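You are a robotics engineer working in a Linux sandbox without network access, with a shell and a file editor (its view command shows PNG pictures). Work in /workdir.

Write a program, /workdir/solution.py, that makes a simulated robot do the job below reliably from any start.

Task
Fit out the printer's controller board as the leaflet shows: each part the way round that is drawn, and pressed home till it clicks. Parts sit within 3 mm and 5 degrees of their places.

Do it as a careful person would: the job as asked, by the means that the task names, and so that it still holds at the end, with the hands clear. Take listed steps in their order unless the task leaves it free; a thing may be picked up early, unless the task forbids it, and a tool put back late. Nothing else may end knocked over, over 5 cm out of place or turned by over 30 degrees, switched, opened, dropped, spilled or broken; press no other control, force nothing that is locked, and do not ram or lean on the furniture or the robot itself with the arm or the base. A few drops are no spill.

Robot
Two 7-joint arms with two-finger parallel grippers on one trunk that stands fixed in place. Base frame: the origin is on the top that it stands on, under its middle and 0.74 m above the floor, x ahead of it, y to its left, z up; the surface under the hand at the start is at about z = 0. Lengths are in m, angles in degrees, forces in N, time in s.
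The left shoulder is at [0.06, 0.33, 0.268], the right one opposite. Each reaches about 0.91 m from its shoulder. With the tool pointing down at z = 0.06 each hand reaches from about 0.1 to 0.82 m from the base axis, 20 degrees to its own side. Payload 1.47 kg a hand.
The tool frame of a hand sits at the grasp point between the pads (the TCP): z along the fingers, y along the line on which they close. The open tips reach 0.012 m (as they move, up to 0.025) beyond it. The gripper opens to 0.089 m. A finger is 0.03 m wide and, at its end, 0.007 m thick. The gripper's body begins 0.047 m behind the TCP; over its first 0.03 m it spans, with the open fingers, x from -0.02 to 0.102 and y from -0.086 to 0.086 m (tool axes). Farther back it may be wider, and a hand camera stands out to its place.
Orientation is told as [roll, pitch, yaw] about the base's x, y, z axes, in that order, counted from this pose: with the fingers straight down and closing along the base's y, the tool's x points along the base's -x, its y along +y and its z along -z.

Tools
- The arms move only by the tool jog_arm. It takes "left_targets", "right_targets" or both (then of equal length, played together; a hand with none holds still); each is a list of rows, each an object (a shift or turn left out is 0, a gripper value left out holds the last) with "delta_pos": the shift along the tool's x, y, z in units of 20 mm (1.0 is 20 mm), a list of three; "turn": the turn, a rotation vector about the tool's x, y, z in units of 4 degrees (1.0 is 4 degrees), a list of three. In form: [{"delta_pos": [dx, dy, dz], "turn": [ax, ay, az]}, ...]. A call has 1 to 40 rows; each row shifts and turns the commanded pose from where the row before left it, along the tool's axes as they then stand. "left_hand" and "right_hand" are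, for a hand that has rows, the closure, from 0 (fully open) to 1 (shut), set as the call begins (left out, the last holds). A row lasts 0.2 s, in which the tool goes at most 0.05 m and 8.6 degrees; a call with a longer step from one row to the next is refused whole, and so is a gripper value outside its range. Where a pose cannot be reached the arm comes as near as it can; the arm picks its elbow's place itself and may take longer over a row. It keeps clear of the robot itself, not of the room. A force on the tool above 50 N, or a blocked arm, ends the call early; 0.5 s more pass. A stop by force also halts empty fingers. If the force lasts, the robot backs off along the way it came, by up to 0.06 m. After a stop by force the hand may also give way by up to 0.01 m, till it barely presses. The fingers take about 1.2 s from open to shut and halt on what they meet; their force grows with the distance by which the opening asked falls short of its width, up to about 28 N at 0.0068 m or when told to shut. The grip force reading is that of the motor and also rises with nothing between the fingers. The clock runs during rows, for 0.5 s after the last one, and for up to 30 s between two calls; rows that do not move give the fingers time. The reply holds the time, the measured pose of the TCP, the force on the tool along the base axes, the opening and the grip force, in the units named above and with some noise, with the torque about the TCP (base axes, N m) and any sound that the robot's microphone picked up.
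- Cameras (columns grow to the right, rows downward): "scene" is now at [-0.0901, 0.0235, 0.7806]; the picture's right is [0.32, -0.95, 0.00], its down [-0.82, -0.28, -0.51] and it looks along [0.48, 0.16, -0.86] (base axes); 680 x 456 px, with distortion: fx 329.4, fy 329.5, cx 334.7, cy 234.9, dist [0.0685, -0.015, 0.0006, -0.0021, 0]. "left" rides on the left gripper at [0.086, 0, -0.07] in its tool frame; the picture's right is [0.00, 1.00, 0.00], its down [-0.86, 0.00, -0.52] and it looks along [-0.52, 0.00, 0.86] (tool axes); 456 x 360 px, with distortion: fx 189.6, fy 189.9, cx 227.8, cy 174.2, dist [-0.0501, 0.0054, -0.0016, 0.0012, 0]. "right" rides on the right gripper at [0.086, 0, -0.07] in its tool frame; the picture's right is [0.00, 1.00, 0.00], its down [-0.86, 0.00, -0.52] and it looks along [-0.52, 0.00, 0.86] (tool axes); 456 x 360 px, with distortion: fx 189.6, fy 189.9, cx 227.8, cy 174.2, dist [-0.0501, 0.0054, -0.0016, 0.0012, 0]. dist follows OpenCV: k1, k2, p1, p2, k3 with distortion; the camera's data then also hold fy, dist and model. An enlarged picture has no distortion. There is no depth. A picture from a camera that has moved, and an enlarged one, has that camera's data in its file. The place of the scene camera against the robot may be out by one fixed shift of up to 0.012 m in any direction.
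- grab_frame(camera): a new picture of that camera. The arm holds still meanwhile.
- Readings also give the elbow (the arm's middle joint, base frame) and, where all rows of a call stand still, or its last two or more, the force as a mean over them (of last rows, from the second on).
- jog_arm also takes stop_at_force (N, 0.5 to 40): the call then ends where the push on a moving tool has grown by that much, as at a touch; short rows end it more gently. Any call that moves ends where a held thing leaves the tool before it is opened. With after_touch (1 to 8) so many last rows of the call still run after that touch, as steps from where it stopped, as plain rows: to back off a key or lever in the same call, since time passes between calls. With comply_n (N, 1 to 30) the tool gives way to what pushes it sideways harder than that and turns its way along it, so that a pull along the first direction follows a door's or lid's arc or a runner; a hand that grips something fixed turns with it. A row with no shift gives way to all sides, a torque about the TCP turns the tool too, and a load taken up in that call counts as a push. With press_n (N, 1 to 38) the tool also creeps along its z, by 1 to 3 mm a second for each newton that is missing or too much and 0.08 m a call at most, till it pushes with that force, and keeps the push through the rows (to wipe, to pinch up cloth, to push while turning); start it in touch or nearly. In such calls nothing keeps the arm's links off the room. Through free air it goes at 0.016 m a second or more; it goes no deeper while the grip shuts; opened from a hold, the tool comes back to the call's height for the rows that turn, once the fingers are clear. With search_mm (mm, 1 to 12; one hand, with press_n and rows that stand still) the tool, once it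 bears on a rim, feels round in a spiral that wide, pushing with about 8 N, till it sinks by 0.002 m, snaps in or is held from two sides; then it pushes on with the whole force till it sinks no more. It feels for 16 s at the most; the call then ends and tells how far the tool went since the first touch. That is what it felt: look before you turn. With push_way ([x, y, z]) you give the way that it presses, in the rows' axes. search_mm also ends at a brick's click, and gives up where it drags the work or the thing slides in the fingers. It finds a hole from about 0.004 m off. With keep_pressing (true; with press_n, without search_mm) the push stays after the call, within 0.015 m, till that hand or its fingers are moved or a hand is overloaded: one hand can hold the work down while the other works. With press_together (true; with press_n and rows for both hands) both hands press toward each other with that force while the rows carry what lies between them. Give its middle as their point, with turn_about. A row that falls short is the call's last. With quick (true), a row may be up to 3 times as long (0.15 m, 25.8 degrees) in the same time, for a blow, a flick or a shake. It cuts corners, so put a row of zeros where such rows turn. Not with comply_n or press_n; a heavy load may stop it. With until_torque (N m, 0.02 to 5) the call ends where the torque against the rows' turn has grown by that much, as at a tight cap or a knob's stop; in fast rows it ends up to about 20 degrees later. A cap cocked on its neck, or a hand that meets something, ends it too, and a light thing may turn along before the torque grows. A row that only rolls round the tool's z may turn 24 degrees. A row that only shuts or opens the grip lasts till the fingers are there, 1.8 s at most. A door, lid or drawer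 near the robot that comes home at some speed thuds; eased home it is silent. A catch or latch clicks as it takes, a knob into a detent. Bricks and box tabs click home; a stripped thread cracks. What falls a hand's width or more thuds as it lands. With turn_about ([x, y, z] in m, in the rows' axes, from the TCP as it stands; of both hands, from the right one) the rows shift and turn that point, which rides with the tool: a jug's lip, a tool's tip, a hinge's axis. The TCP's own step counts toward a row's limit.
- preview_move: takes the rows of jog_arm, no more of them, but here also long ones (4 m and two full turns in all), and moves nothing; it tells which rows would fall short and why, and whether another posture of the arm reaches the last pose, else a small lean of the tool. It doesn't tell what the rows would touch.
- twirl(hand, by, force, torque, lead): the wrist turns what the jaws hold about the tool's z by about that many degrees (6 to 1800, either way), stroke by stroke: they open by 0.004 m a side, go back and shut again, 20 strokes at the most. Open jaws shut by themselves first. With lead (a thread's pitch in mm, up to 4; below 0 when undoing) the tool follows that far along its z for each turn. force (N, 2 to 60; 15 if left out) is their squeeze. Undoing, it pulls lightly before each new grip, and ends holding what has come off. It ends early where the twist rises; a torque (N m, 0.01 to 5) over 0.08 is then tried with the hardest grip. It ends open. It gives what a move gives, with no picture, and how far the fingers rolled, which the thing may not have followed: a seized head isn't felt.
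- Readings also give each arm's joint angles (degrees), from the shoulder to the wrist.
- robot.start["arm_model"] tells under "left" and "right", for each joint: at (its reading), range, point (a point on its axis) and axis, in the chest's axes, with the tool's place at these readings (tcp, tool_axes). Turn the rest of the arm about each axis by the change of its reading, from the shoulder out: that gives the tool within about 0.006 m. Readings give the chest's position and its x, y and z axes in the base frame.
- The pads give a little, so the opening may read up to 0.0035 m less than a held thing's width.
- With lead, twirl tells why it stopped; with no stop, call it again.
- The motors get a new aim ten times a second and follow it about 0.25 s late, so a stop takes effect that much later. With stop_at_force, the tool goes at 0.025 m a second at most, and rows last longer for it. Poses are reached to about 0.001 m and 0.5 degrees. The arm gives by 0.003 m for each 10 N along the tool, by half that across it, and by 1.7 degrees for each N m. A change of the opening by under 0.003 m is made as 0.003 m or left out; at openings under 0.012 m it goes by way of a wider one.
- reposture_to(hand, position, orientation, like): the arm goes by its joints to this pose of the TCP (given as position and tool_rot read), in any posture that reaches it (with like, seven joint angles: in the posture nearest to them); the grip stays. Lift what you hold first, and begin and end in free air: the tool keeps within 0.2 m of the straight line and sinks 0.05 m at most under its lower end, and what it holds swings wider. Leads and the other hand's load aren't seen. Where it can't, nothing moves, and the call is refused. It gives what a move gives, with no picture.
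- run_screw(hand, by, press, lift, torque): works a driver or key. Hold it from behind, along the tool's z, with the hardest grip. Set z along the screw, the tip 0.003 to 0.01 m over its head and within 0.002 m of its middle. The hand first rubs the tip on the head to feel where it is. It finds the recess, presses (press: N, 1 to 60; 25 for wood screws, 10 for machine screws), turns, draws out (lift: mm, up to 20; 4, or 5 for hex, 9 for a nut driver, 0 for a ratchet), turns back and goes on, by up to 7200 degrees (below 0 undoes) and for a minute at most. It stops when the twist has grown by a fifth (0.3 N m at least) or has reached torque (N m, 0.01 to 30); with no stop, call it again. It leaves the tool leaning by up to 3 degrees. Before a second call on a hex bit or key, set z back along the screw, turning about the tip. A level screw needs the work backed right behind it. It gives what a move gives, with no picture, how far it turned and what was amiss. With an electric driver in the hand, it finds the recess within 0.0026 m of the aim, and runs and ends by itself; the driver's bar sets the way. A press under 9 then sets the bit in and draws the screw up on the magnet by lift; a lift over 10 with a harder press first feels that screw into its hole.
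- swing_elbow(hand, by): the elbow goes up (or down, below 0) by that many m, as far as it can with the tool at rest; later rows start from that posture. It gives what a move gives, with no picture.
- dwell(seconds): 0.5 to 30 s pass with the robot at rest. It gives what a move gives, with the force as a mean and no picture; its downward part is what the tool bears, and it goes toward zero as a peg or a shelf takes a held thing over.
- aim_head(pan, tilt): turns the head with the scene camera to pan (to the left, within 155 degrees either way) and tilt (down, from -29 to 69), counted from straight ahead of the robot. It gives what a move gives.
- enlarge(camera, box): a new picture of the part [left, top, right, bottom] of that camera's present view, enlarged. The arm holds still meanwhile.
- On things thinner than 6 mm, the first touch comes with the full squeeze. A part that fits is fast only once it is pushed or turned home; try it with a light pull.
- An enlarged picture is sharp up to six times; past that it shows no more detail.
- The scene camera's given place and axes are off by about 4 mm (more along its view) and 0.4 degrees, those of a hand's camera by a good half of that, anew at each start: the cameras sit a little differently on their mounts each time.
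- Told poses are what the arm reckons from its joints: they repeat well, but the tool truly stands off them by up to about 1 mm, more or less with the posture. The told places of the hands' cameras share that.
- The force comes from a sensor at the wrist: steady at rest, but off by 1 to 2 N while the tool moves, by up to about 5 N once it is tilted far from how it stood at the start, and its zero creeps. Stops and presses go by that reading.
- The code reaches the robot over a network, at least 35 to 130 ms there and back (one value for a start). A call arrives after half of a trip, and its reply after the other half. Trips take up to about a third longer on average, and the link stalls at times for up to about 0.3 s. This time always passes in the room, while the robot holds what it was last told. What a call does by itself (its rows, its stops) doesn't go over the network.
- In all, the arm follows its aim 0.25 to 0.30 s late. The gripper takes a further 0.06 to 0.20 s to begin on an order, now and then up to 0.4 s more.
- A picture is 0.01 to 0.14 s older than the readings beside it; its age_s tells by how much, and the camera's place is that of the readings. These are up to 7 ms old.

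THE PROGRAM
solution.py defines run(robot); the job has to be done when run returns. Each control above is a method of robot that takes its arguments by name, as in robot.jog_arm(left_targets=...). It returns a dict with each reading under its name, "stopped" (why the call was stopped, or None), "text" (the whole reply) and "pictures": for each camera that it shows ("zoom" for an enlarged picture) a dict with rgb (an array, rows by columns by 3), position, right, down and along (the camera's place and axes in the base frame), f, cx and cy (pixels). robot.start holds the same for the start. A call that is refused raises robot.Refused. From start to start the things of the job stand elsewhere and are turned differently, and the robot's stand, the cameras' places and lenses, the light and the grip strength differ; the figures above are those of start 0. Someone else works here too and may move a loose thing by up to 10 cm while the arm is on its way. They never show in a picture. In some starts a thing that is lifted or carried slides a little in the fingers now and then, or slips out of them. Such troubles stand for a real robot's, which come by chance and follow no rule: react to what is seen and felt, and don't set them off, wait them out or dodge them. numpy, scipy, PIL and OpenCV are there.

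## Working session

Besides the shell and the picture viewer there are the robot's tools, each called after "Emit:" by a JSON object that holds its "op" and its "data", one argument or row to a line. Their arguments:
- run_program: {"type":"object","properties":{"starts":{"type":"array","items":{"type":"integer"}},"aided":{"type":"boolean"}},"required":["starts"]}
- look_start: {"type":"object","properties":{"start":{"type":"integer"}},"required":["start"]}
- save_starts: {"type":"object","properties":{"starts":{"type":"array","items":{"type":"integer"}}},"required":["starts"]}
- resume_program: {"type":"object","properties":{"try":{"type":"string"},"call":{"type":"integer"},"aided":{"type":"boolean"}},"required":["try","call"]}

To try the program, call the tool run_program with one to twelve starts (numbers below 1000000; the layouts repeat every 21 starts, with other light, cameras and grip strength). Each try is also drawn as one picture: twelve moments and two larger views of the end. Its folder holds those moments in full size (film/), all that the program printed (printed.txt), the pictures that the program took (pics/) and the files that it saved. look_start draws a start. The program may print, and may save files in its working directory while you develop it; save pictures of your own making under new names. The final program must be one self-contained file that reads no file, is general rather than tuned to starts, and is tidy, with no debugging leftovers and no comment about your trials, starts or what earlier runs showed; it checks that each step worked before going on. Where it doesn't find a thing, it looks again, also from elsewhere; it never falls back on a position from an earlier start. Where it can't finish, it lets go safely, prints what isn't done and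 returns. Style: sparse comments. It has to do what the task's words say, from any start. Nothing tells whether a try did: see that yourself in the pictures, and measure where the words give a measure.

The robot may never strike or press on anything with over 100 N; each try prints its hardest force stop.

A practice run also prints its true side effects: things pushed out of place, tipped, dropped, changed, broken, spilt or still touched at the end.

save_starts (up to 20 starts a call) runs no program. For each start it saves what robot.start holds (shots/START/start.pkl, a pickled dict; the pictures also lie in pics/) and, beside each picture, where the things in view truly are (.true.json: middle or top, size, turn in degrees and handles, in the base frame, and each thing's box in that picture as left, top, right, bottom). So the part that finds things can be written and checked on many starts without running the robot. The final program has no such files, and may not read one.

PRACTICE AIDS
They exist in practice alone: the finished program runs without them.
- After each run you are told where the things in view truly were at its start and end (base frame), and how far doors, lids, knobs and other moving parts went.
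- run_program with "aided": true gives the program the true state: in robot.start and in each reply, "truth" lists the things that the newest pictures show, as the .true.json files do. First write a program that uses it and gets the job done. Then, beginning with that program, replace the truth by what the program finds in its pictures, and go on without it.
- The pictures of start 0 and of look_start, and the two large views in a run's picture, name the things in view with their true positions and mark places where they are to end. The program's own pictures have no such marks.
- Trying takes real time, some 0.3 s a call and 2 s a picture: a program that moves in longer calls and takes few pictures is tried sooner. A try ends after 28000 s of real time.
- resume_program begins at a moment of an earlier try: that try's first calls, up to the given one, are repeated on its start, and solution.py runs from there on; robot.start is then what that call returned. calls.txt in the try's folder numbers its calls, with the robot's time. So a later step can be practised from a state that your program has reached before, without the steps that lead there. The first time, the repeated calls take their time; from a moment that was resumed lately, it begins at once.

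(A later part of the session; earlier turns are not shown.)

```bash
cd /workdir && cat src/e_vision.py src/h_find.py
```

```text
# ---------------------------------------------------------------- vision

def ramp(v, lo, hi):
    return np.clip((v - lo) / (hi - lo), 0, 1)


def tints_of(rgb):
    """How much each pixel speaks for each colour, from -1 to 1."""
    rgb = rgb.astype(np.float32)
    top, low = (functools.reduce(pick, cv2.split(rgb)) for pick in (np.maximum, np.minimum))
    plain = rgb[(top - low < 0.2 * top) & (top > 60)]
    grey = np.median(plain, 0) if len(plain) > 0.15 * top.size else np.full(3, 130, np.float32)
    rgb = rgb * (grey.mean() / grey)
    hue, sat, top = cv2.split(cv2.cvtColor(rgb, cv2.COLOR_RGB2HSV))
    vivid, light = ramp(sat * top / (top + 25), 0.08, 0.28), top / grey.mean()
    glare = ramp(light, 1.05, 1.15) * ramp(top, 190, 240) * (1 - vivid)
    out = [2 * vivid * ramp(180 - np.abs(np.abs(hue - h) - 180), 1.5 * w, 0.7 * w) - 1 + 0.9 * glare for h, w in HUES.values()]
    out.append(2 * ramp(light, 0.75, 0.45) * ramp(sat * top, 45, 22) - 1)
    bright = min(1.25, 250 / grey.mean())
    out.append((1 - vivid) * (ramp(light, 1.02, max(bright, 1.1)) + 0.9) - 0.9 - 0.8 * ramp(light, 0.6, 0.35))
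    out.append(0.6 * ramp(np.abs(np.log(light + 1e-3)), 0.12, 0.4) * (1 - vivid) - 0.8 * vivid)
    out.append(1.3 * ramp(sat, 0.04, 0.14) * ramp(np.abs(hue - 125), 60, 40) - 0.3 + 0.3 * glare)
    return np.array(out, np.float32)


class Picture:
    """A pinhole picture, with the things that may block the view in it."""

    def __init__(self, rgb, f, centre, T, blockers, balls):
        self.rgb, self.f, self.centre, self.T = rgb, f, np.array(centre, float), T
        self.blockers, self.balls = blockers, balls
        self.eye, self.size, self.cues = T[:3, 3], np.array(rgb.shape[1::-1]), None

    def of(self, *things):
        """The picture as a view of these things, which then do not count as blocking it."""
        others = {key: blocker for key, blocker in self.blockers.items() if key not in things}
        return Picture(self.rgb, self.f, self.centre, self.T, others, self.balls)

    def project(self, pts):
        c = (pts - self.eye) @ self.T[:3, :3]
        return c[..., :2] / np.maximum(c[..., 2:], 1e-3) * self.f + self.centre

    def ground(self, uv, z=0.0):
        ray = np.concatenate([(uv - self.centre) / self.f, np.ones_like(uv[..., :1])], -1) @ self.T[:3, :3].T
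        return self.eye + ray * (z - self.eye[2]) / np.minimum(ray[..., 2:], -1e-3)

    def pixel(self, point):
        """The size of a pixel at that point."""
        return max((point - self.eye) @ self.T[:3, 2], 0.02) / self.f

    def framed(self, pts, border=1):
        uv = self.project(pts)
        return ((uv > border) & (uv < self.size - 1 - border)).all(-1)

    def shows(self, pts, border=1):
        keep = self.framed(pts, border)
        if len(self.balls):
            to, way = self.balls[:, :3] - self.eye, unit(pts - self.eye)
            along = np.clip(way @ to.T, 0, norm(pts - self.eye)[:, None])
            keep &= ((to ** 2).sum(1) - 2 * along * (way @ to.T) + along ** 2 > self.balls[:, 3] ** 2).all(1)
        for shape, T in self.blockers.values():
            local = apply(inv(T), np.vstack([pts[keep], self.eye]))
            keep[keep] = ~shape.hides(local[:-1], local[-1])
        return keep

    def window(self, point, reach, pixel):
        """The surroundings of a point, at no finer a scale than the given pixel size."""
        half = 1.25 * reach / self.pixel(point) + 4
        lo = np.clip(self.project(point) - half, 0, self.size - 8).astype(int)
        hi = np.clip(self.project(point) + half, lo + 8, self.size).astype(int)
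        k = min(1.0, self.pixel(point) / pixel)
        k = max(k, 6 / (hi - lo).min())
        rgb = cv2.resize(self.rgb[lo[1]:hi[1], lo[0]:hi[0]], None, fx=k, fy=k, interpolation=cv2.INTER_AREA)
        ray = unit(point - self.eye)

        def off_line(p):
            return norm(p - self.eye - ray * np.clip((p - self.eye) @ ray, 0, norm(point - self.eye))[..., None])

        near = {key: (shape, T) for key, (shape, T) in self.blockers.items()
                if off_line(apply(T, shape.middle)) < shape.radius + reach}
        balls = self.balls[off_line(self.balls[:, :3]) < self.balls[:, 3] + reach]
        return Picture(rgb, self.f * k, (self.centre - lo + 0.5) * k - 0.5, self.T, near, balls)

    def evidence(self):
        """The colour maps, then maps of the edges that run in each of eight directions."""
        if self.cues is None:
            soft = cv2.GaussianBlur(self.rgb.astype(np.float32), (0, 0), 0.6)
            gx, gy = cv2.Sobel(soft, -1, 1, 0) / 8, cv2.Sobel(soft, -1, 0, 1) / 8
            level = 0.035 * cv2.blur(soft.max(2), (5, 5)) + 2.5
            edges = []
            for a in np.arange(8) * np.pi / 8:
                across, along = norm(gx * np.cos(a) + gy * np.sin(a)), norm(gy * np.cos(a) - gx * np.sin(a))
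                g = np.maximum(across - along, 0) / level
                edges.append(g * g / (1 + g * g))
            edges = [e - 0.7 * cv2.blur(e, (9, 9)) - 0.08 for e in edges]
            self.cues = np.pad(np.concatenate([tints_of(self.rgb), np.array(edges, np.float32)]), ((0, 0), (1, 1), (1, 1)))
        return self.cues

    def blank(self, level):
        """Wipes the evidence wherever the view of the plane at that height is blocked."""
        cells = np.maximum(self.size // 3, 1)
        uv = (grid(np.arange(cells[1]), np.arange(cells[0]))[:, ::-1] + 0.5) * self.size / cells - 0.5
        clear = np.float32(self.shows(self.ground(uv, level), -1)).reshape(cells[::-1])
        self.evidence()[:, 1:-1, 1:-1] *= cv2.resize(clear, self.rgb.shape[1::-1])

    def outline(self, shape, T):
        """The visible edge points of a shape, where they fall in the picture, and the normals there."""
        pts, way = shape.outline(apply(inv(T), self.eye))
        pts, way = apply(T, pts), way @ T[:3, :3].T
        uv = self.project(pts)
        run = (self.project(pts + way * 1e-4) - uv) / 1e-4 * self.pixel(apply(T, shape.middle))
        return pts, uv, unit(run)[:, ::-1] * (1, -1), np.minimum(norm(run), 1)


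def samples(pic, shape, T):
    """Points of the shape that face the camera, the map of evidence that each is read from, and their weights."""
    pts, _, normal, length = pic.outline(shape, T)
    spots, area, colour = shape.surface(apply(inv(T), pic.eye))
    way = np.round(np.arctan2(normal[:, 1], normal[:, 0]) / np.pi * 8).astype(int) % 8 + len(COLOURS)
    weight = np.r_[length * shape.step / shape.radius / 6, area / shape.radius ** 2 / 1.5]
    return np.vstack([pts, apply(T, spots)]), np.r_[way, colour], weight


def read(pic, pts, layer, shifts=np.zeros((1, 3))):
    R = pic.T[:3, :3].astype(np.float32)
    c = (np.float32(pts - pic.eye) @ R).T[:, None] + (np.float32(shifts) @ R).T[:, :, None]
    u, v = (np.clip(c[i] / np.maximum(c[2], 1e-3) * pic.f + (pic.centre[i] + 1.5), 0, pic.size[i] + 1).astype(np.int32)
            for i in (0, 1))
    cues = pic.evidence()
    return cues.take((np.int32(layer) * cues.shape[1] + v) * cues.shape[2] + u)


def rate(pic, shape, T):
    """How well the picture bears out the shape at T, and how much of it is in view."""
    pts, layer, weight = samples(pic, shape, T)
    clear = pic.shows(pts)
    return read(pic, pts[clear], layer[clear])[0] @ weight[clear], weight[clear].sum() / (weight.sum() + 1e-9)


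def slide(pic, shape, T, shifts):
    """The best rating of the shape among the shifts, and the pose; a few points sift out the hopeless ones first."""
    pts, layer, weight = samples(pic, shape, T)
    for count, keep in ((40, len(shifts) // 5), (160, 30)):
        if len(shifts) > 150:
            few = np.searchsorted(np.cumsum(weight), spaced(0, weight.sum(), weight.sum() / count))
            shifts = shifts[np.argpartition(-read(pic, pts[few], layer[few], shifts).sum(1), keep)[:keep]]
    marks = read(pic, pts, layer, shifts) @ weight
    return marks.max(), shifted(T, shifts[marks.argmax()])


def fit(views, T, spread, slack, prior=None):
    """Pulls a shape's edges onto those in the pictures, from up to slack away; views are (picture, shape).

    spread is a 6 x n basis of the likely errors of the prior pose: shifts and turns about the shape's middle.
    Returns the pose and the share of the visible edges that were found in the last view.
    """
    prior = T if prior is None else prior
    pivot, found = views[0][1].middle, 0.0
    for shrink in (1, 1, 0.7, 0.5, 0.35, 0.25, 0.25):
        mid = apply(T, pivot)
        rows, misses, weights = [], [], []
        for pic, shape in views:
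            pts, uv, normal, length = pic.outline(shape, T)
            keep, found = pic.shows(pts) & (length > 0.3), 0.0
            if keep.sum() < 8:
                continue
            pts, uv, normal = pts[keep], uv[keep], normal[keep]
            depth = (pts - pic.eye) @ pic.T[:3, 2]
            width = max(slack * shrink / pic.pixel(mid), 1.0)
            miss, trust = nearest_edges(pic, uv, normal, width)
            pull = np.c_[normal, -((uv - pic.centre) * normal).sum(1) / pic.f] @ pic.T[:3, :3].T
            rows.append(np.c_[pull, np.cross(pts - mid, pull)] @ spread)
            misses.append(miss * depth / pic.f)
            noise = np.hypot(0.25 * MM, 0.8 * pic.pixel(mid)) * max(1, len(pts) / 40) ** 0.5
            weights.append(trust / (1 + (miss / width * 1.5) ** 2) ** 2 / noise ** 2)
            found = np.mean((trust > 0.3) & (np.abs(miss) < max(1.0, 0.3 * MM / pic.pixel(mid))))
        if not rows:
            break
        J, miss, w = np.vstack(rows), np.concatenate(misses), np.concatenate(weights)
        off = np.r_[mid - apply(prior, pivot), Rotation.from_matrix(T[:3, :3] @ prior[:3, :3].T).as_rotvec()]
        step = spread @ np.linalg.solve((J.T * w) @ J + np.eye(J.shape[1]), (J.T * w) @ miss - np.linalg.pinv(spread) @ off)
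        R = Rotation.from_rotvec(step[3:]).as_matrix()
        T = pose(R, mid + step[:3] - R @ mid) @ T
    return T, found


def nearest_edges(pic, uv, normal, width):
    """For each point, how far along its normal the likeliest edge lies (pixels), and how clear that is."""
    t = np.arange(-np.ceil(2 * width) - 2, np.ceil(2 * width) + 2.1, 0.5)
    strip = 0
    for aside in (-1, 0, 1):
        at = np.float32((uv + aside * normal[:, ::-1] * (1, -1))[:, None] + t[:, None] * normal[:, None])
        strip = strip + cv2.remap(pic.rgb, at, None, cv2.INTER_LINEAR, borderMode=cv2.BORDER_REPLICATE) / np.float32(3)
    g = norm(strip[:, 3:] - strip[:, :-3]) / (0.06 * (strip[:, 3:] + strip[:, :-3]).max(2) + 6)
    t = (t[3:] + t[:-3])[1:-1] / 2
    before, peak, after = g[:, :-2], g[:, 1:-1], g[:, 2:]
    clear = peak ** 2 / (1 + peak ** 2) * (peak >= before) * (peak > after)
    pick = np.arange(len(uv)), np.argmax(clear * peak ** 0.3 * np.exp(-0.5 * (t / width) ** 2), 1)
    fine = 0.25 * (after - before)[pick] / np.maximum((2 * peak - before - after)[pick], 1e-6)
    return t[pick[1]] + np.clip(fine, -0.25, 0.25), clear[pick]


def doubt(shift, turn, R=np.eye(3)):
    """A basis for fit: likely shifts (mm) along and turns (degrees) about the axes R."""
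    S = np.kron(np.eye(2), R) * np.r_[np.multiply(shift, MM), np.radians(turn)]
    return S[:, norm(S.T) > 0]


def shortlist(pic, shape, guesses, shifts, keep):
    """The best few distinct poses among the guesses and their shifts."""
    mid = apply(guesses[0], shape.middle)
    view = pic.window(mid, shape.radius + norm(shifts).max(), 0.75 * shape.step)
    view.blank(mid[2])
    best = []
    for _, T in sorted((slide(view, shape, T, shifts) for T in guesses), key=lambda t: -t[0]):
        if len(best) < keep and all(angle(T, S) > 15 or gap(T, S) > shape.radius / 2 for S in best):
            best.append(T)
    return best


def refine(pic, shape, T, spread):
    """The pose fitted to the picture: (rating, pose, share seen)."""
    view = pic.window(apply(T, shape.middle), shape.radius + 3 * shape.step, 0.3 * shape.step)
    T = fit([(view, shape)], T, spread, shape.step)[0]
    mark, seen = rate(view, shape, T)
    return mark, T, seen


def spun(T, shape, yaws):
    """The pose turned about the upright through the shape's middle."""
    mid = apply(T, shape.middle)
    return pose(rot(2, np.array(yaws, float)), mid) @ shifted(T, -mid)


def stitch(pics):
    """One picture from tiles that were taken from one place."""
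    f = min(p.f for p in pics)
    lo = np.min([-p.centre * f / p.f for p in pics], 0)
    hi = np.max([(p.size - 1 - p.centre) * f / p.f for p in pics], 0)
    rgb = np.zeros((*(hi - lo).astype(int)[::-1], 3), np.uint8)
    rgb[:] = np.median(pics[len(pics) // 2].rgb, (0, 1))
    for p in pics:
        k = f / p.f
        cv2.warpAffine(p.rgb, np.c_[k * np.eye(2), -k * p.centre - lo], rgb.shape[1::-1], rgb, borderMode=cv2.BORDER_TRANSPARENT)
    return Picture(rgb, f, -lo, pics[0].T, pics[0].blockers, pics[0].balls)


def disc_of_shifts(radius, step):
    n = max(0, np.ceil(radius / step))
    shifts = grid(*[np.arange(-n, n + 1) * step] * 2, [0])
    return shifts[norm(shifts) < max(radius, 0) + 0.7 * step]


def turned(kind, at, rests, step):
    """All the ways in which a thing may lie at a place, told apart to about that step."""
    turn = 360 / kind.turns if all(rest[2, 2] > 0.9 for rest in rests) else 360
    yaws = np.linspace(0, turn, int(turn / np.degrees(1.8 * step / kind.shape.radius)) + 1, endpoint=False)
    return np.concatenate([flat(at[0], at[1], yaws, at[2]) @ rest for rest in rests])


def locate(pic, kind, at, radius, rests, keep=4):
    """Searches the table around a place for a thing of this kind: (rating, pose, share seen)."""
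    shape = kind.shape
    step = max(0.9 * shape.rough.step, 1.2 * pic.pixel(at))
    starts = shortlist(pic, shape.rough, turned(kind, at, rests, step), disc_of_shifts(radius, step), keep)
    if shape.rough is not shape:
        near = disc_of_shifts(1.2 * step, 0.9 * shape.step)
        starts = [shortlist(pic, shape, spun(T, shape, (-5, -2.5, 0, 2.5, 5)), near, 1)[0] for T in starts]
    spread = doubt((5, 5, 0.5 + pic.pixel(at) / MM), (0.5, 0.5, 10))
    return max((refine(pic, shape, T, spread) for T in starts), key=lambda t: t[0])


def sweep(pic, kind, at, radius):
    """Searches a wide stretch of the table for one of the large things: (rating, pose, share seen)."""
    rough = kind.shape.rough
    shifts = grid(*[spaced(-0.17, 0.17, rough.step)] * 2, [0])
    tiles = [p for p in disc_of_shifts(radius - 0.15, 0.33) + at if pic.framed(p, -0.2 / pic.pixel(p))]
    found = [T for p in tiles for T in shortlist(pic, rough, turned(kind, p, kind.usual, rough.step), shifts, 2)]
    found.sort(key=lambda T: -refine(pic, rough, T, doubt((5, 5, 2), (0, 0, 10)))[0])
    return max((locate(pic, kind, apply(T, rough.middle) * (1, 1, 0), 0.06, kind.usual, 2) for T in found[:3]),
               key=lambda t: t[0], default=(0, None, 0))


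def hints(pic, kind, at, radius):
    """Places on the table, near the given one, where the picture has the colour of this part; the best first."""
    size = np.prod(np.sort(kind.shape.hi - kind.shape.lo)[1:]) ** 0.5
    cell = size / 12
    side = np.arange(-radius - size, radius + size, cell)
    cells = (grid(side, side, [0.036 if kind.colour == 'white' else 0.008]) + at).reshape(len(side), len(side), 3)
    small = pic.window(at, 2 * (radius + size), cell)
    plan = cv2.remap(small.rgb, np.float32(small.project(cells)), None, cv2.INTER_LINEAR, borderMode=cv2.BORDER_REPLICATE)
    tints = ramp(tints_of(plan), -0.1, 1) if kind.colour != 'white' else tints_of(plan) / 2 + 0.5
    if kind.colour == 'white':
        light = np.log(plan.max(2) + np.float32(10))
        speck = cv2.morphologyEx(light, cv2.MORPH_CLOSE, cv2.getStructuringElement(cv2.MORPH_ELLIPSE, (7, 7))) - light
        strength = cv2.GaussianBlur(speck, (0, 0), 1) - 2 * cv2.blur(speck, (25, 25))
    else:
        tint = tints[COLOURS.index(kind.colour)]
        strength = cv2.GaussianBlur(tint, (0, 0), 3) - cv2.GaussianBlur(tint, (0, 0), 12)
    strength *= ramp(cv2.blur(1 - tints[:len(HUES) + 1].max(0), (37, 37)), 0.25, 0.6)
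    top = (strength == cv2.dilate(strength, np.ones((9, 9)))) & (strength > 0.03)
    places = cells[top][np.argsort(-strength[top])]
    places = places[pic.shows(places) & (norm((places - at)[:, :2]) < radius + cell)]
    return places * (1, 1, 0) + at[2] * Z


# ---------------------------------------------------------------- finding things

def missing(rig, kind):
    return kind.count - len(rig.all(kind))


def taken(rig, point, margin):
    """Whether a place on the table lies on or beside a known thing or the robot's feet."""
    if min(norm((point - foot)[:2]) for foot in (*SHOULDER.values(), np.zeros(3))) < 0.058 + margin:
        return True
    for thing in rig.things:
        for T, lo, hi in boxes_of(thing):
            local = apply(inv(T), point)
            if norm(local - np.clip(local, lo, hi)) < margin:
                return True
    return False


def spot(rig, pic, at, radius, vague=False):
    """Takes note of the missing things that the picture shows within radius of a place."""
    for kind in (LEAFLET, BOARD, BRIDGE, HOLDER):
        if missing(rig, kind) and (vague or kind is not LEAFLET):
            mark, T, _ = sweep(pic, kind, at, radius)
            note('sweep', kind.name, mark, T[:3, 3] * 1000 if T is not None else '')  #D
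            if mark > 0.6:
                thing = Thing(kind, T, vague=vague)
                rig.things.append(thing)
                pic.blockers[thing] = kind.shape, T
                if kind is HOLDER and missing(rig, CARD):
                    rig.things.append(Thing(CARD, T @ CARD_SLOT, thing, vague=True))
    finds = []
    for kind in STEPS:
        if missing(rig, kind) and not kind.large:
            places = [p for p in hints(pic, kind, at, radius)[:150] if not taken(rig, p + 0.008 * Z, 0.002)]
            finds += [(*locate(pic, kind, p, 0.012, kind.usual if vague else kind.rests), kind)
                      for p in places[:50 if kind is PILLAR else missing(rig, kind) + 7]]
    for mark, T, _, kind in sorted(finds, key=lambda find: -find[0]):
        thing = Thing(kind, T, vague=vague)
        if mark > 0.3: note('find', kind.name, mark, thing.middle * 1000, missing(rig, kind), taken(rig, thing.middle, 0.003), v=2)  #D
        if mark > 0.5 and missing(rig, kind) and not taken(rig, thing.middle, 0.003):
            thing.mark = mark  #D
            rig.things.append(thing)


def bare_places(rig, pic):
    """Places amid the parts where the picture shows nothing but the table."""
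    spots = grid(np.arange(0.1, 0.62, 0.015), np.arange(-0.4, 0.4, 0.015), [0])
    patch = disc_of_shifts(0.025, 0.005)
    spots = spots[pic.shows(spots) & pic.framed(spots, 60)]
    u, v = np.moveaxis(pic.project(spots[:, None] + patch), -1, 0).astype(int)
    tones = np.log(pic.rgb[v.clip(0, pic.size[1] - 1), u.clip(0, pic.size[0] - 1)] + 5.0)
    tone, even = np.median(tones, 1), np.ptp(tones, axis=1).max(1) < 0.3
    amid = np.min([norm(spots - thing.middle) for thing in rig.things if thing.kind is not LEAFLET], 0)
    table = np.median(tone[even & (amid < 0.1)], 0)
    return spots[even & (amid < 0.2) & (np.ptp(tone - table, axis=1) < 0.12) & (np.abs(tone - table).max(1) < 0.45)]


def work_places(rig):
    """Places on the table where a part might lie."""
    spots = grid(np.arange(0, 0.95, 0.04), np.arange(-0.9, 0.9, 0.04), [0])
    near = np.min([norm(spots - p * (1, 1, 0)) for p in rig.area], 0) < 0.18
    return np.array([p for p in spots[near] if not taken(rig, p + 0.005 * Z, 0.015)])


def survey(rig, pan=10, tilt=56):
    """Looks the table over with the head's camera."""
    for arm in rig.arms:
        arm.park()
    rig.call('aim_head', pan=pan, tilt=tilt)
    pic = rig.overview('scene')
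    keep('overview', pic)  #D
    spot(rig, pic, np.array([0.4, 0.05, 0]), 0.65, vague=True)
    if rig.all(BOARD):
        rig.extent = rig.area
        rig.bare, places = bare_places(rig, pic), work_places(rig)
        rig.unseen = places[~np.all([pic.shows(places + 0.015 * way, 10) for way in (X, Y, -X, -Y)], 0)]
    return pic


def vantage(rig, point, distance, yaws=np.arange(0, 360, 30)):
    """Brings a hand to where its camera faces the point from that distance; returns the arm, or None if neither can."""
    options = []
    for arm in rig.arms:
        space, outward = arm.space(), unit(np.cross(point - SHOULDER[arm.hand], Z))
        for lean, yaw in itertools.product((0, 25), yaws):
            R = Rotation.from_rotvec(lean * outward, degrees=True).as_matrix() @ rot(2, yaw) @ DOWN
            T = pose(R, point - R @ apply(arm.mount, distance * Z))
            steep = -(T @ arm.mount)[2, 2]
            qs = space.stance([T], arm.q, OPEN) if steep > 0.6 and space.hand_room(T, OPEN) > 0.03 else None
            if qs is not None:
                options.append((effort(arm, qs[0]) - 3 * steep + rig.jitter(), arm, qs[0]))
    if not options:
        return None
    _, arm, q = min(options, key=lambda option: option[0])
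    arm.travel(q)
    arm.grip(OPEN)
    return arm


def search(rig, kind):
    """Looks for a missing thing with the hands' cameras: first where the view was blocked or it was lost, then all over."""
    count = missing(rig, kind)
    for _ in range(14):
        if not len(rig.unseen):
            survey(rig, *rig.rng.uniform((-10, 48), (30, 64)))
            rig.unseen = work_places(rig)
        if missing(rig, kind) < count:
            return
        at = rig.unseen[(norm(rig.unseen[:, None] - rig.unseen) < 0.15).sum(1).argmax()]
        rig.unseen = rig.unseen[norm(rig.unseen - at) > 0.07]
        note('search', kind.name, at * 1000, len(rig.unseen))  #D
        arm = vantage(rig, at, 0.33)
        if arm:
            pic = rig.overview(arm.hand)
            keep('search', pic)  #D
            spot(rig, pic, at, 0.3)
            rig.unseen = rig.unseen[~pic.shows(rig.unseen, 20) | (norm(rig.unseen - at) > 0.25)]
    if missing(rig, kind) == count:
        raise Trouble(f'no {kind.name} is to be seen')
```

```bash
cd /workdir && cat src/i_plan.py src/j_look.py
```

```text
# ---------------------------------------------------------------- planning

PAD, PLATE = 0.0145, 0.016
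Grip = collections.namedtuple('Grip', 'held width cost')
Reach = collections.namedtuple('Reach', 'arm grip opening q')


def backed(T, by):
    return T @ pose(p=-by * Z)


def effort(arm, q):
    return strain(arm.hand, q) + norm(q - arm.q) / 250


def clasp(shape, R, tip, cost):
    """The grip with the tool's axes R and the middle of its tips near a point, both in the thing's frame; None if poor."""
    pts = (np.vstack([shape.edges[:, :3], shape.faces[:, :3]]) - tip) @ R
    pts = pts[(np.abs(pts[:, 0]) < PAD) & (np.abs(pts[:, 1]) < 0.04) & (pts[:, 2] < -0.6 * MM)]
    if len(pts) < 8:
        return None
    lo, hi = pts[:, 1].min(), pts[:, 1].max()
    sides = [pts[np.abs(pts[:, 1] - end) < 0.8 * MM][:, ::2] for end in (lo, hi)]
    patch = (np.min([side.max(0) for side in sides], 0) - np.max([side.min(0) for side in sides], 0)) / MM
    if hi - lo > 0.06 or patch.min() < 0.8 or patch.max() < 3:
        return None
    tool = pose(R, tip + R @ (0, (lo + hi) / 2, -tip_reach(hi - lo)))
    return Grip(inv(tool), hi - lo, cost + 2 - np.prod(np.minimum(patch, 12)) ** 0.5 / 6)


def best_first(grips):
    return sorted(filter(None, grips), key=lambda grip: grip.cost)


@functools.lru_cache
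def top_grips(kind):
    """Grips from above, with which a part can be fitted."""
    grips = []
    for top, yaw, aside in itertools.product(kind.tops, range(0, 360, 30 if kind is PILLAR else 90), (0, 0.007, -0.007)):
        R = rot(2, yaw) @ DOWN
        if not (kind is CARD and yaw % 180 or kind is BRIDGE and aside):
            grips.append(clasp(kind.shape, R, top * Z + aside * R[:, 0], abs(aside) * 120))
    return best_first(grips)


def table_grips(thing, low=False):
    """Grips for a thing as it lies; the low ones leave its top free for the other hand."""
    T, kind, grips = thing.T, thing.kind, []
    level = T[:3, np.argmin(np.abs(T[2, :3]))]
    height = apply(T, corners(kind.shape.lo, kind.shape.hi))[:, 2]
    floor = max(height.min(), 0) + np.clip(0.25 * np.ptp(height) - 0.001, 0.0003, 0.0025)
    yaws = np.degrees(np.arctan2(level[1], level[0])) + np.arange(0, 360, 30 if kind is PILLAR and upright(T) else 90)
    for yaw, tilt in itertools.product(yaws, (0,) if low else (0, 15, -15, 30, -30, 45, -45)):
        R = rot(2, yaw) @ DOWN @ rot(1, tilt)
        own = T[:3, :3].T @ R
        if kind is CARD and upright(T) and abs(own[1, 1]) < 0.5 or low and (abs(own[2, 1]) > 0.2 or own[2, 2] < -0.2):
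            continue
        for aside in (0,) if low else np.arange(-18, 19, 6) * MM:
            tip = thing.middle + aside * rot(2, yaw)[:, 0]
            if low:
                tip += T[:3, 2] * (kind.waist - PLATE * abs(own[2, 0]) - kind.shape.middle[2])
            if not low or own[2, 2] < 0.5:
                tip[2] = max(floor + PLATE * abs(R[2, 0]), height.max() - 0.02)
            grips.append(clasp(kind.shape, own, apply(inv(T), tip), abs(tilt) / 15 + abs(aside) * 40))
        for knob in () if low else kind.knobs:
            grips.append(clasp(kind.shape, own, knob + PLATE * abs(R[2, 0]) * Z, abs(tilt) / 15 + 2))
    return best_first(grips)


def upright(T):
    return T[2, 2] > 0.9


def approach(space, T, width, rise, table=True, way=None):
    """Poses from T back along the tool's axis, or another way, if the hand is clear at all of them."""
    path = shifted(T, np.linspace(0, rise, 5)[:, None] * (-T[:3, 2] if way is None else way))
    room = space.hand_room(path, width, table)
    return path[::2] if room[0] > 0 and room[1:].min() > 0.001 and room[-1] > 0.008 else None


def reach(arm, thing, grip, T=None):
    """How the arm comes at a thing on the table (or at T, where it will lie) for this grip; None if it can't."""
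    space, tool = arm.space(thing), (thing.T if T is None else T) @ inv(grip.held)
    if norm(tool[:3, 3] - SHOULDER[arm.hand]) > 0.98:
        return None
    for play in (0.012, 0.007, 0.004):
        path = approach(space, tool, grip.width + play + 0.002, 0.105, table=False)
        if path is not None:
            qs = space.stance(path, arm.q, grip.width)
            return None if qs is None else Reach(arm, grip._replace(cost=grip.cost + 1 - 80 * play), grip.width + play, qs[-1])
    return None


def seatings(arm, kind, seat, grip):
    """Yields the ways (pose of the part, posture over it) in which the arm can bring a part home in this grip."""
    space = arm.space()
    for T in arm.rig.board.T @ seat @ kind.alike:
        tool = T @ inv(grip.held)
        path = approach(space, tool, grip.width + 0.003, kind.travel + 0.07, way=Z) if tool[2, 2] < -0.96 else None
        qs = None if path is None else space.stance(path, arm.q, grip.width)
        if qs is not None:
            yield T, qs[-1]


def open_spots(rig, spots, cost, *ignored):
    """The best few of these places on the table, by their cost and the room around them, with that room."""
    things = [thing for thing in rig.things if thing not in ignored and thing.base not in rig.arms]
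    room = Space('left', things, np.vstack([column_balls(hand) for hand in HANDS]), rig.area).room
    room = np.min([room(np.c_[spots + z * Z, np.zeros(len(spots))][:, None], False) for z in (0.01, 0.1)], 0)
    chosen = []
    for i in np.argsort(cost - np.minimum(room, 0.085) + rig.rng.normal(0, 0.002 + 0.005 * rig.troubles, len(cost))):
        if len(chosen) < 12 and all(norm(spots[i] - p) > 0.05 for p, _ in chosen):
            chosen.append((spots[i], room[i]))
    return chosen


def meeting(giver, thing, grip, takes):
    """Yields where the other arm can take the part over, in one of the given grips: (giver's posture, Reach)."""
    taker, shape = giver.other, thing.shape
    giving = place(inv(grip.held), np.vstack([hand_balls(grip.width), hand_balls(grip.width + 0.008)]))
    takes = [take for take in takes if min(apart(place(backed(inv(take.held), by), hand_balls(take.width + 0.008)), giving)
                                           for by in (0, 0.02, 0.05)) > 0.3 * MM]
    if not takes:
        return
    spaces = giver.space(thing), taker.space(thing)
    body, inward = hand_balls(0.03)[:len(BODY)], -np.sign(SHOULDER[giver.hand][1])
    spots = grid(np.arange(0.3, 0.6, 0.03), np.arange(-0.15, 0.16, 0.03), [0])
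    for spot, room in open_spots(giver.rig, spots, 0.3 * norm(spots - 0.42 * X), thing)[:5]:
        for ahead, roll in itertools.product((-0.2, -0.7, 0.3), (0, 20, -20)):
            aims = unit(np.array([[ahead, inward, -1], [ahead, -inward, -1]])) @ rot(0, roll)
            R = Rotation.align_vectors(aims, [grip.held[2, :3], -Z])[0].as_matrix()
            T = pose(R, spot + (0.13 if room > 0.04 else 0.18) * Z - R @ shape.middle)
            path = approach(spaces[0], T @ inv(grip.held), grip.width + 0.008, 0.09)
            qs = None if path is None or spaces[0].hand_room(path[0], 0.04) < 0.025 else spaces[0].stance(path, giver.q, grip.width)
            if qs is None:
                continue
            space = taker.space(thing)
            space.balls = np.vstack([space.balls, arm_balls(giver.hand, qs[0]) + (0, 0, 0, 0.01), place(path[0], body)])
            for take in takes[:4]:
                way = approach(space, T @ inv(take.held), take.width + 0.008, 0.07)
                ts = None if way is None or spaces[1].hand_room(way[0], 0.04) < 0.025 else space.stance(way, taker.q, take.width)
                if ts is not None:
                    yield qs[0], Reach(taker, take, take.width + 0.008, ts[-1])


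class Plan:
    """The choices for bringing a part of one kind to one seat."""

    def __init__(self, rig, kind, seat):
        self.rig, self.kind, self.seat = rig, kind, seat
        self.takes = functools.lru_cache(self.takes)

    def takes(self, arm):
        """The grips in which this arm can fit the part; their cost includes its strain in doing so."""
        grips = []
        for grip in top_grips(self.kind):
            strains = [strain(arm.hand, q) for _, q in itertools.islice(seatings(arm, self.kind, self.seat, grip), 2)]
            grips.append(strains and grip._replace(cost=grip.cost + 0.6 * min(strains)))
        return best_first(grips)

    def last_pick(self, thing, T):
        """The best pick of the thing at T from which it gets to the seat without being put down again."""
        if upright(T):
            options = [(arm, grip) for arm in self.rig.arms for grip in self.takes(arm)]
        else:
            options = [(arm, grip._replace(cost=grip.cost + self.takes(arm.other)[0].cost))
                       for grip in table_grips(Thing(self.kind, T), low=True) for arm in self.rig.arms if self.takes(arm.other)]
        for way in self.ranked(thing, options, T):
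            if upright(T) or any(meeting(way.arm, thing, way.grip, self.takes(way.arm.other))):
                return way
        return None

    def ranked(self, thing, options, T, most=8):
        options = sorted(options, key=lambda option: option[1].cost)
        ways = itertools.islice(filter(None, (reach(arm, thing, grip, T) for arm, grip in options)), most)
        return sorted(ways, key=lambda way: way.grip.cost + 0.6 * effort(way.arm, way.q) + self.rig.jitter())

    def lay_by(self, arm, thing, grip, T, onward=True):
        """Where to lay the thing, in the way it lies at T, so that it can go on to the seat: (pose, Reach); or None."""
        spots = self.rig.bare
        far = np.array([norm((spots - SHOULDER[hand])[:, :2]) for hand in HANDS])
        cost = 0.15 * norm(spots - 0.36 * X) + 0.5 * np.maximum(far.max(0) - 0.58, 0.28 - far.min(0)).clip(0)
        for spot in [spot for spot, room in open_spots(self.rig, spots, cost, thing) if room > 0.02 + thing.shape.radius]:
            for there in spun(shifted(T, (spot - apply(T, thing.shape.middle)) * (1, 1, 0)), thing.shape,
                              self.rig.rng.permutation(np.arange(0, 360, 45))):
                way = reach(arm, thing, grip, there)
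                if way and (not onward or self.last_pick(thing, there)):
                    return there, way
        return None

    def pick(self, things):
        """Which of the things to take up, and how: for good if that can be done, else to lay it somewhere handier."""
        for thing in things:
            way = self.last_pick(thing, thing.T)
            if way:
                return thing, way
        for thing in things:
            options = [(arm, grip) for grip in table_grips(thing) for arm in self.rig.arms]
            for way in self.ranked(thing, options, thing.T)[:3]:
                if self.lay_by(way.arm, thing, way.grip, thing.T):
                    return thing, way
        raise Trouble(f'there is no way to take up a {self.kind.name}')


# ---------------------------------------------------------------- close looks

def settled(thing):
    """The pose of a thing that lies on the table, put flat and at the table's height."""
    rest = thing.kind.rest_like(thing.T)
    M = thing.T[:3, :3] @ rest[:3, :3].T
    T = flat(*thing.middle[:2], np.degrees(np.arctan2(M[1, 0] - M[0, 1], M[0, 0] + M[1, 1]))) @ rest
    return T if gap(T, thing.T) < 0.008 and angle(T, thing.T) < 8 and not thing.base else thing.T


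def follow_up(rig, pic, thing, radius):
    """Finds a thing again near where it was; returns whether it is there."""
    kind, before, view = thing.kind, thing.middle, pic.of(thing)
    enough, spread = 1.15 if kind is BOARD else 0.55, doubt((3, 3, 1), (0.3, 0.3, 5))
    finds = [refine(view, thing.shape, shake_in(pic, thing, 5), spread)]
    if thing.vague or finds[0][0] < 1.25 * enough * max(finds[0][2], 0.5):
        rest = kind.rest_like(thing.T)
        rests = [rest] + [other for other in kind.usual if angle(other @ kind.alike, rest).min() > 1]
        finds.append(locate(view, kind, before * (1, 1, 0), radius, rests, 3 if kind.large else 4))
        if kind is BOARD:
            finds += [refine(view, kind.shape, finds[1][1] @ pose(p=pitch * X), spread) for pitch in (-0.028, 0.028)]
    mark, T, seen = max(finds, key=lambda find: find[0])
    note('again', kind.name, [round(float(f[0]), 2) for f in finds], seen, diff(thing.T, T), v=2)  #D
    if mark < enough * max(seen, 0.5):
        keep('gone ' + kind.name, pic, T0=thing.T)  #D
        return False
    thing.T = min(T @ kind.alike, key=lambda T: angle(T, thing.T))
    if thing.vague and norm(thing.middle - before) < 0.03:
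        skew = rig.skew
        rig.skews.append(skew + (thing.middle - before) * (1, 1, 0))
        for other in rig.things:
            if other.vague and not other.base and other is not thing:
                other.T = shifted(other.T, rig.skew - skew)
    thing.vague = False
    pic.blockers.update({other: (other.shape, other.T) for other in rig.things if other in pic.blockers})
    return True


def look_around(arm, thing):
    """Brings the places of a thing on the table and of its neighbours up to date; returns the picture."""
    rig, thing = arm.rig, thing.base or thing
    pic = arm.look(thing.middle, max(0.08, thing.shape.radius + 0.04))
    if not follow_up(rig, pic, thing, 0.03):
        raise rig.lose(thing, 'is not where it was')
    for other in rig.things:
        near = norm(other.middle - thing.middle) < 0.05 + other.shape.radius + thing.shape.radius
        if near and other.vague and not other.base and other.kind is not LEAFLET and rate(pic.of(other), other.shape, other.T)[1] > 0.4:
            follow_up(rig, pic, other, 0.02)
    return pic


def shake_in(pic, thing, by):
    """Shifts a thing across the view, by up to so many mm, to where it best matches the picture."""
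    view = pic.of(thing).window(thing.middle, thing.shape.radius + by * MM, 0.4 * thing.shape.step)
    return slide(view, thing.shape, thing.T, disc_of_shifts(by * MM, 0.7 * MM) @ pic.T[:3, :3].T)[1]


def sharpen(pics, thing, spread, slack=1.2):
    """Fits a thing's pose closely to the pictures; returns the share of its edges that were found in the last."""
    views = [(pic.of(thing).window(thing.middle, thing.shape.radius + 0.006, 0.14 * MM), thing.kind.detail) for pic in pics]
    prior = settled(thing) if spread[2].any() else thing.T
    T = fit(views, thing.T, spread, slack * MM, prior)[0]
    T, found = fit(views, T, spread, 0.5 * MM, prior)
    note('fit', thing.kind.name, found, diff(pose(p=thing.middle), pose(T[:3, :3] @ thing.T[:3, :3].T, apply(T, thing.shape.middle))), v=2)  #D
    show('fit ' + thing.kind.name, [(pics[-1].of(thing), thing.shape, T)], pics[-1].ground(pics[-1].size / 2.0, thing.middle[2]) if thing.kind.large else None, min(thing.shape.radius * 1.3, pics[-1].size[1] / 2 * pics[-1].pixel(thing.middle)))  #D
    thing.T = T
    return found


def check_load(arm, pic=None):
    """Measures how the load sits in the fingers; returns whether it has slid or turned in them."""
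    thing, R, before = arm.load, arm.T[:3, :3], arm.load.T
    shape = thing.kind.detail
    pic = pic or arm.look(thing.middle, shape.radius + 0.008)
    keep('held ' + thing.kind.name, pic, tool=arm.T, held=thing.own, q=arm.q)  #D
    view = pic.of(thing).window(thing.middle, shape.radius + 0.012, 0.22 * shape.step)
    view.blank(thing.middle[2])

    def judge(guess, spread):
        T, found = fit([(view, shape)], fit([(view, shape)], guess, spread, 0.8 * shape.step)[0], spread, 0.4 * MM, guess)
        return rate(view, shape, T)[0] + found - 0.015 * angle(T, before), T

    pivot, shifts = arm.T @ pose(p=0.016 * Z), np.arange(-6, 9, 0.5)[:, None] * MM * R[:, 2]
    slides = [slide(view, shape, T, shifts) for T in pivot @ pose(rot(1, np.arange(-40, 41, 4.0))) @ inv(pivot) @ before]
    guesses = []
    for _, T in sorted(slides, key=lambda t: 0.01 * angle(t[1], before) - t[0]):
        if len(guesses) < 4 and all(angle(T, other) > 6 for other in guesses):
            guesses.append(T)
    slid = max((judge(T, doubt((1.5, 0.4, 2), (1, 4, 1), R)) for T in guesses), key=lambda t: t[0])
    stayed = judge(before, doubt((0.6, 0.4, 0.6), (1, 1.5, 1), R))
    note('held', thing.kind.name, 'stayed', stayed[0], 1.0, 'slid', slid[0], diff(arm.T @ pose(p=apply(thing.own, shape.middle)), pose(slid[1][:3, :3] @ thing.own[:3, :3].T, apply(slid[1], shape.middle))), v=2)  #D
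    if slid[0] > stayed[0] + 0.15:
        thing.T = slid[1]
    sharpen([pic], thing, doubt((0.6, 0.4, 0.5), (1.5, 3, 1.5), R))
    return gap(thing.T, before) > 1.5 * MM or angle(thing.T, before) > 4


def read_card(rig, card):
    """Looks at one face of the card in its holder, to tell on which side the label is."""
    arm = vantage(rig, card.middle, 0.2, heading(card.T) + np.array([90, 65, 115, -90, -65, -115]))
    if not arm:
        raise Trouble('the card can not be looked at')
    look_around(arm, card)
    pic = arm.look(card.middle, 0.035)
    keep('card', pic, T0=card.T)  #D
    view = pic.window(card.middle, 0.03, 0.4 * MM)
    sides = [refine(view, card.shape, slide(view, card.shape, T, disc_of_shifts(0.005, MM))[1], doubt((2, 1, 0.5), (3, 1, 1), T[:3, :3]))
             for T in spun(card.base.T @ CARD_SLOT, card.shape, (0, 180))]
    mark, card.T, _ = max(sides, key=lambda side: side[0])
    note('card', [round(s[0], 2) for s in sides], diff(card.base.T @ CARD_SLOT, card.T))  #D
    show('card', [(pic, card.shape, card.T)])  #D
    if mark < 0.3:
        raise rig.lose(card, 'is not in its holder')
    card.vague = False


def find_board(arm, near):
    """Brings the board's pose up to date from over the given point; returns the picture."""
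    rig, board = arm.rig, arm.rig.board
    for reach, radius in ((0.11, 0.025), (0.4, 0.13)):
        pic = arm.look(near, reach)
        keep('board', pic, T0=board.T)  #D
        if follow_up(rig, pic, board, radius):
            sharpen([pic], board, doubt((3, 3, 0.7), (0.15, 0.15, 2)))
            return pic
    mark, T, _ = sweep(rig.overview('scene').of(board, *rig.on_board()), BOARD, board.middle * (1, 1, 0), 0.3)
    if mark > 0.5:
        board.T, board.vague = T, True
    raise Trouble('the board is not where it was')
```

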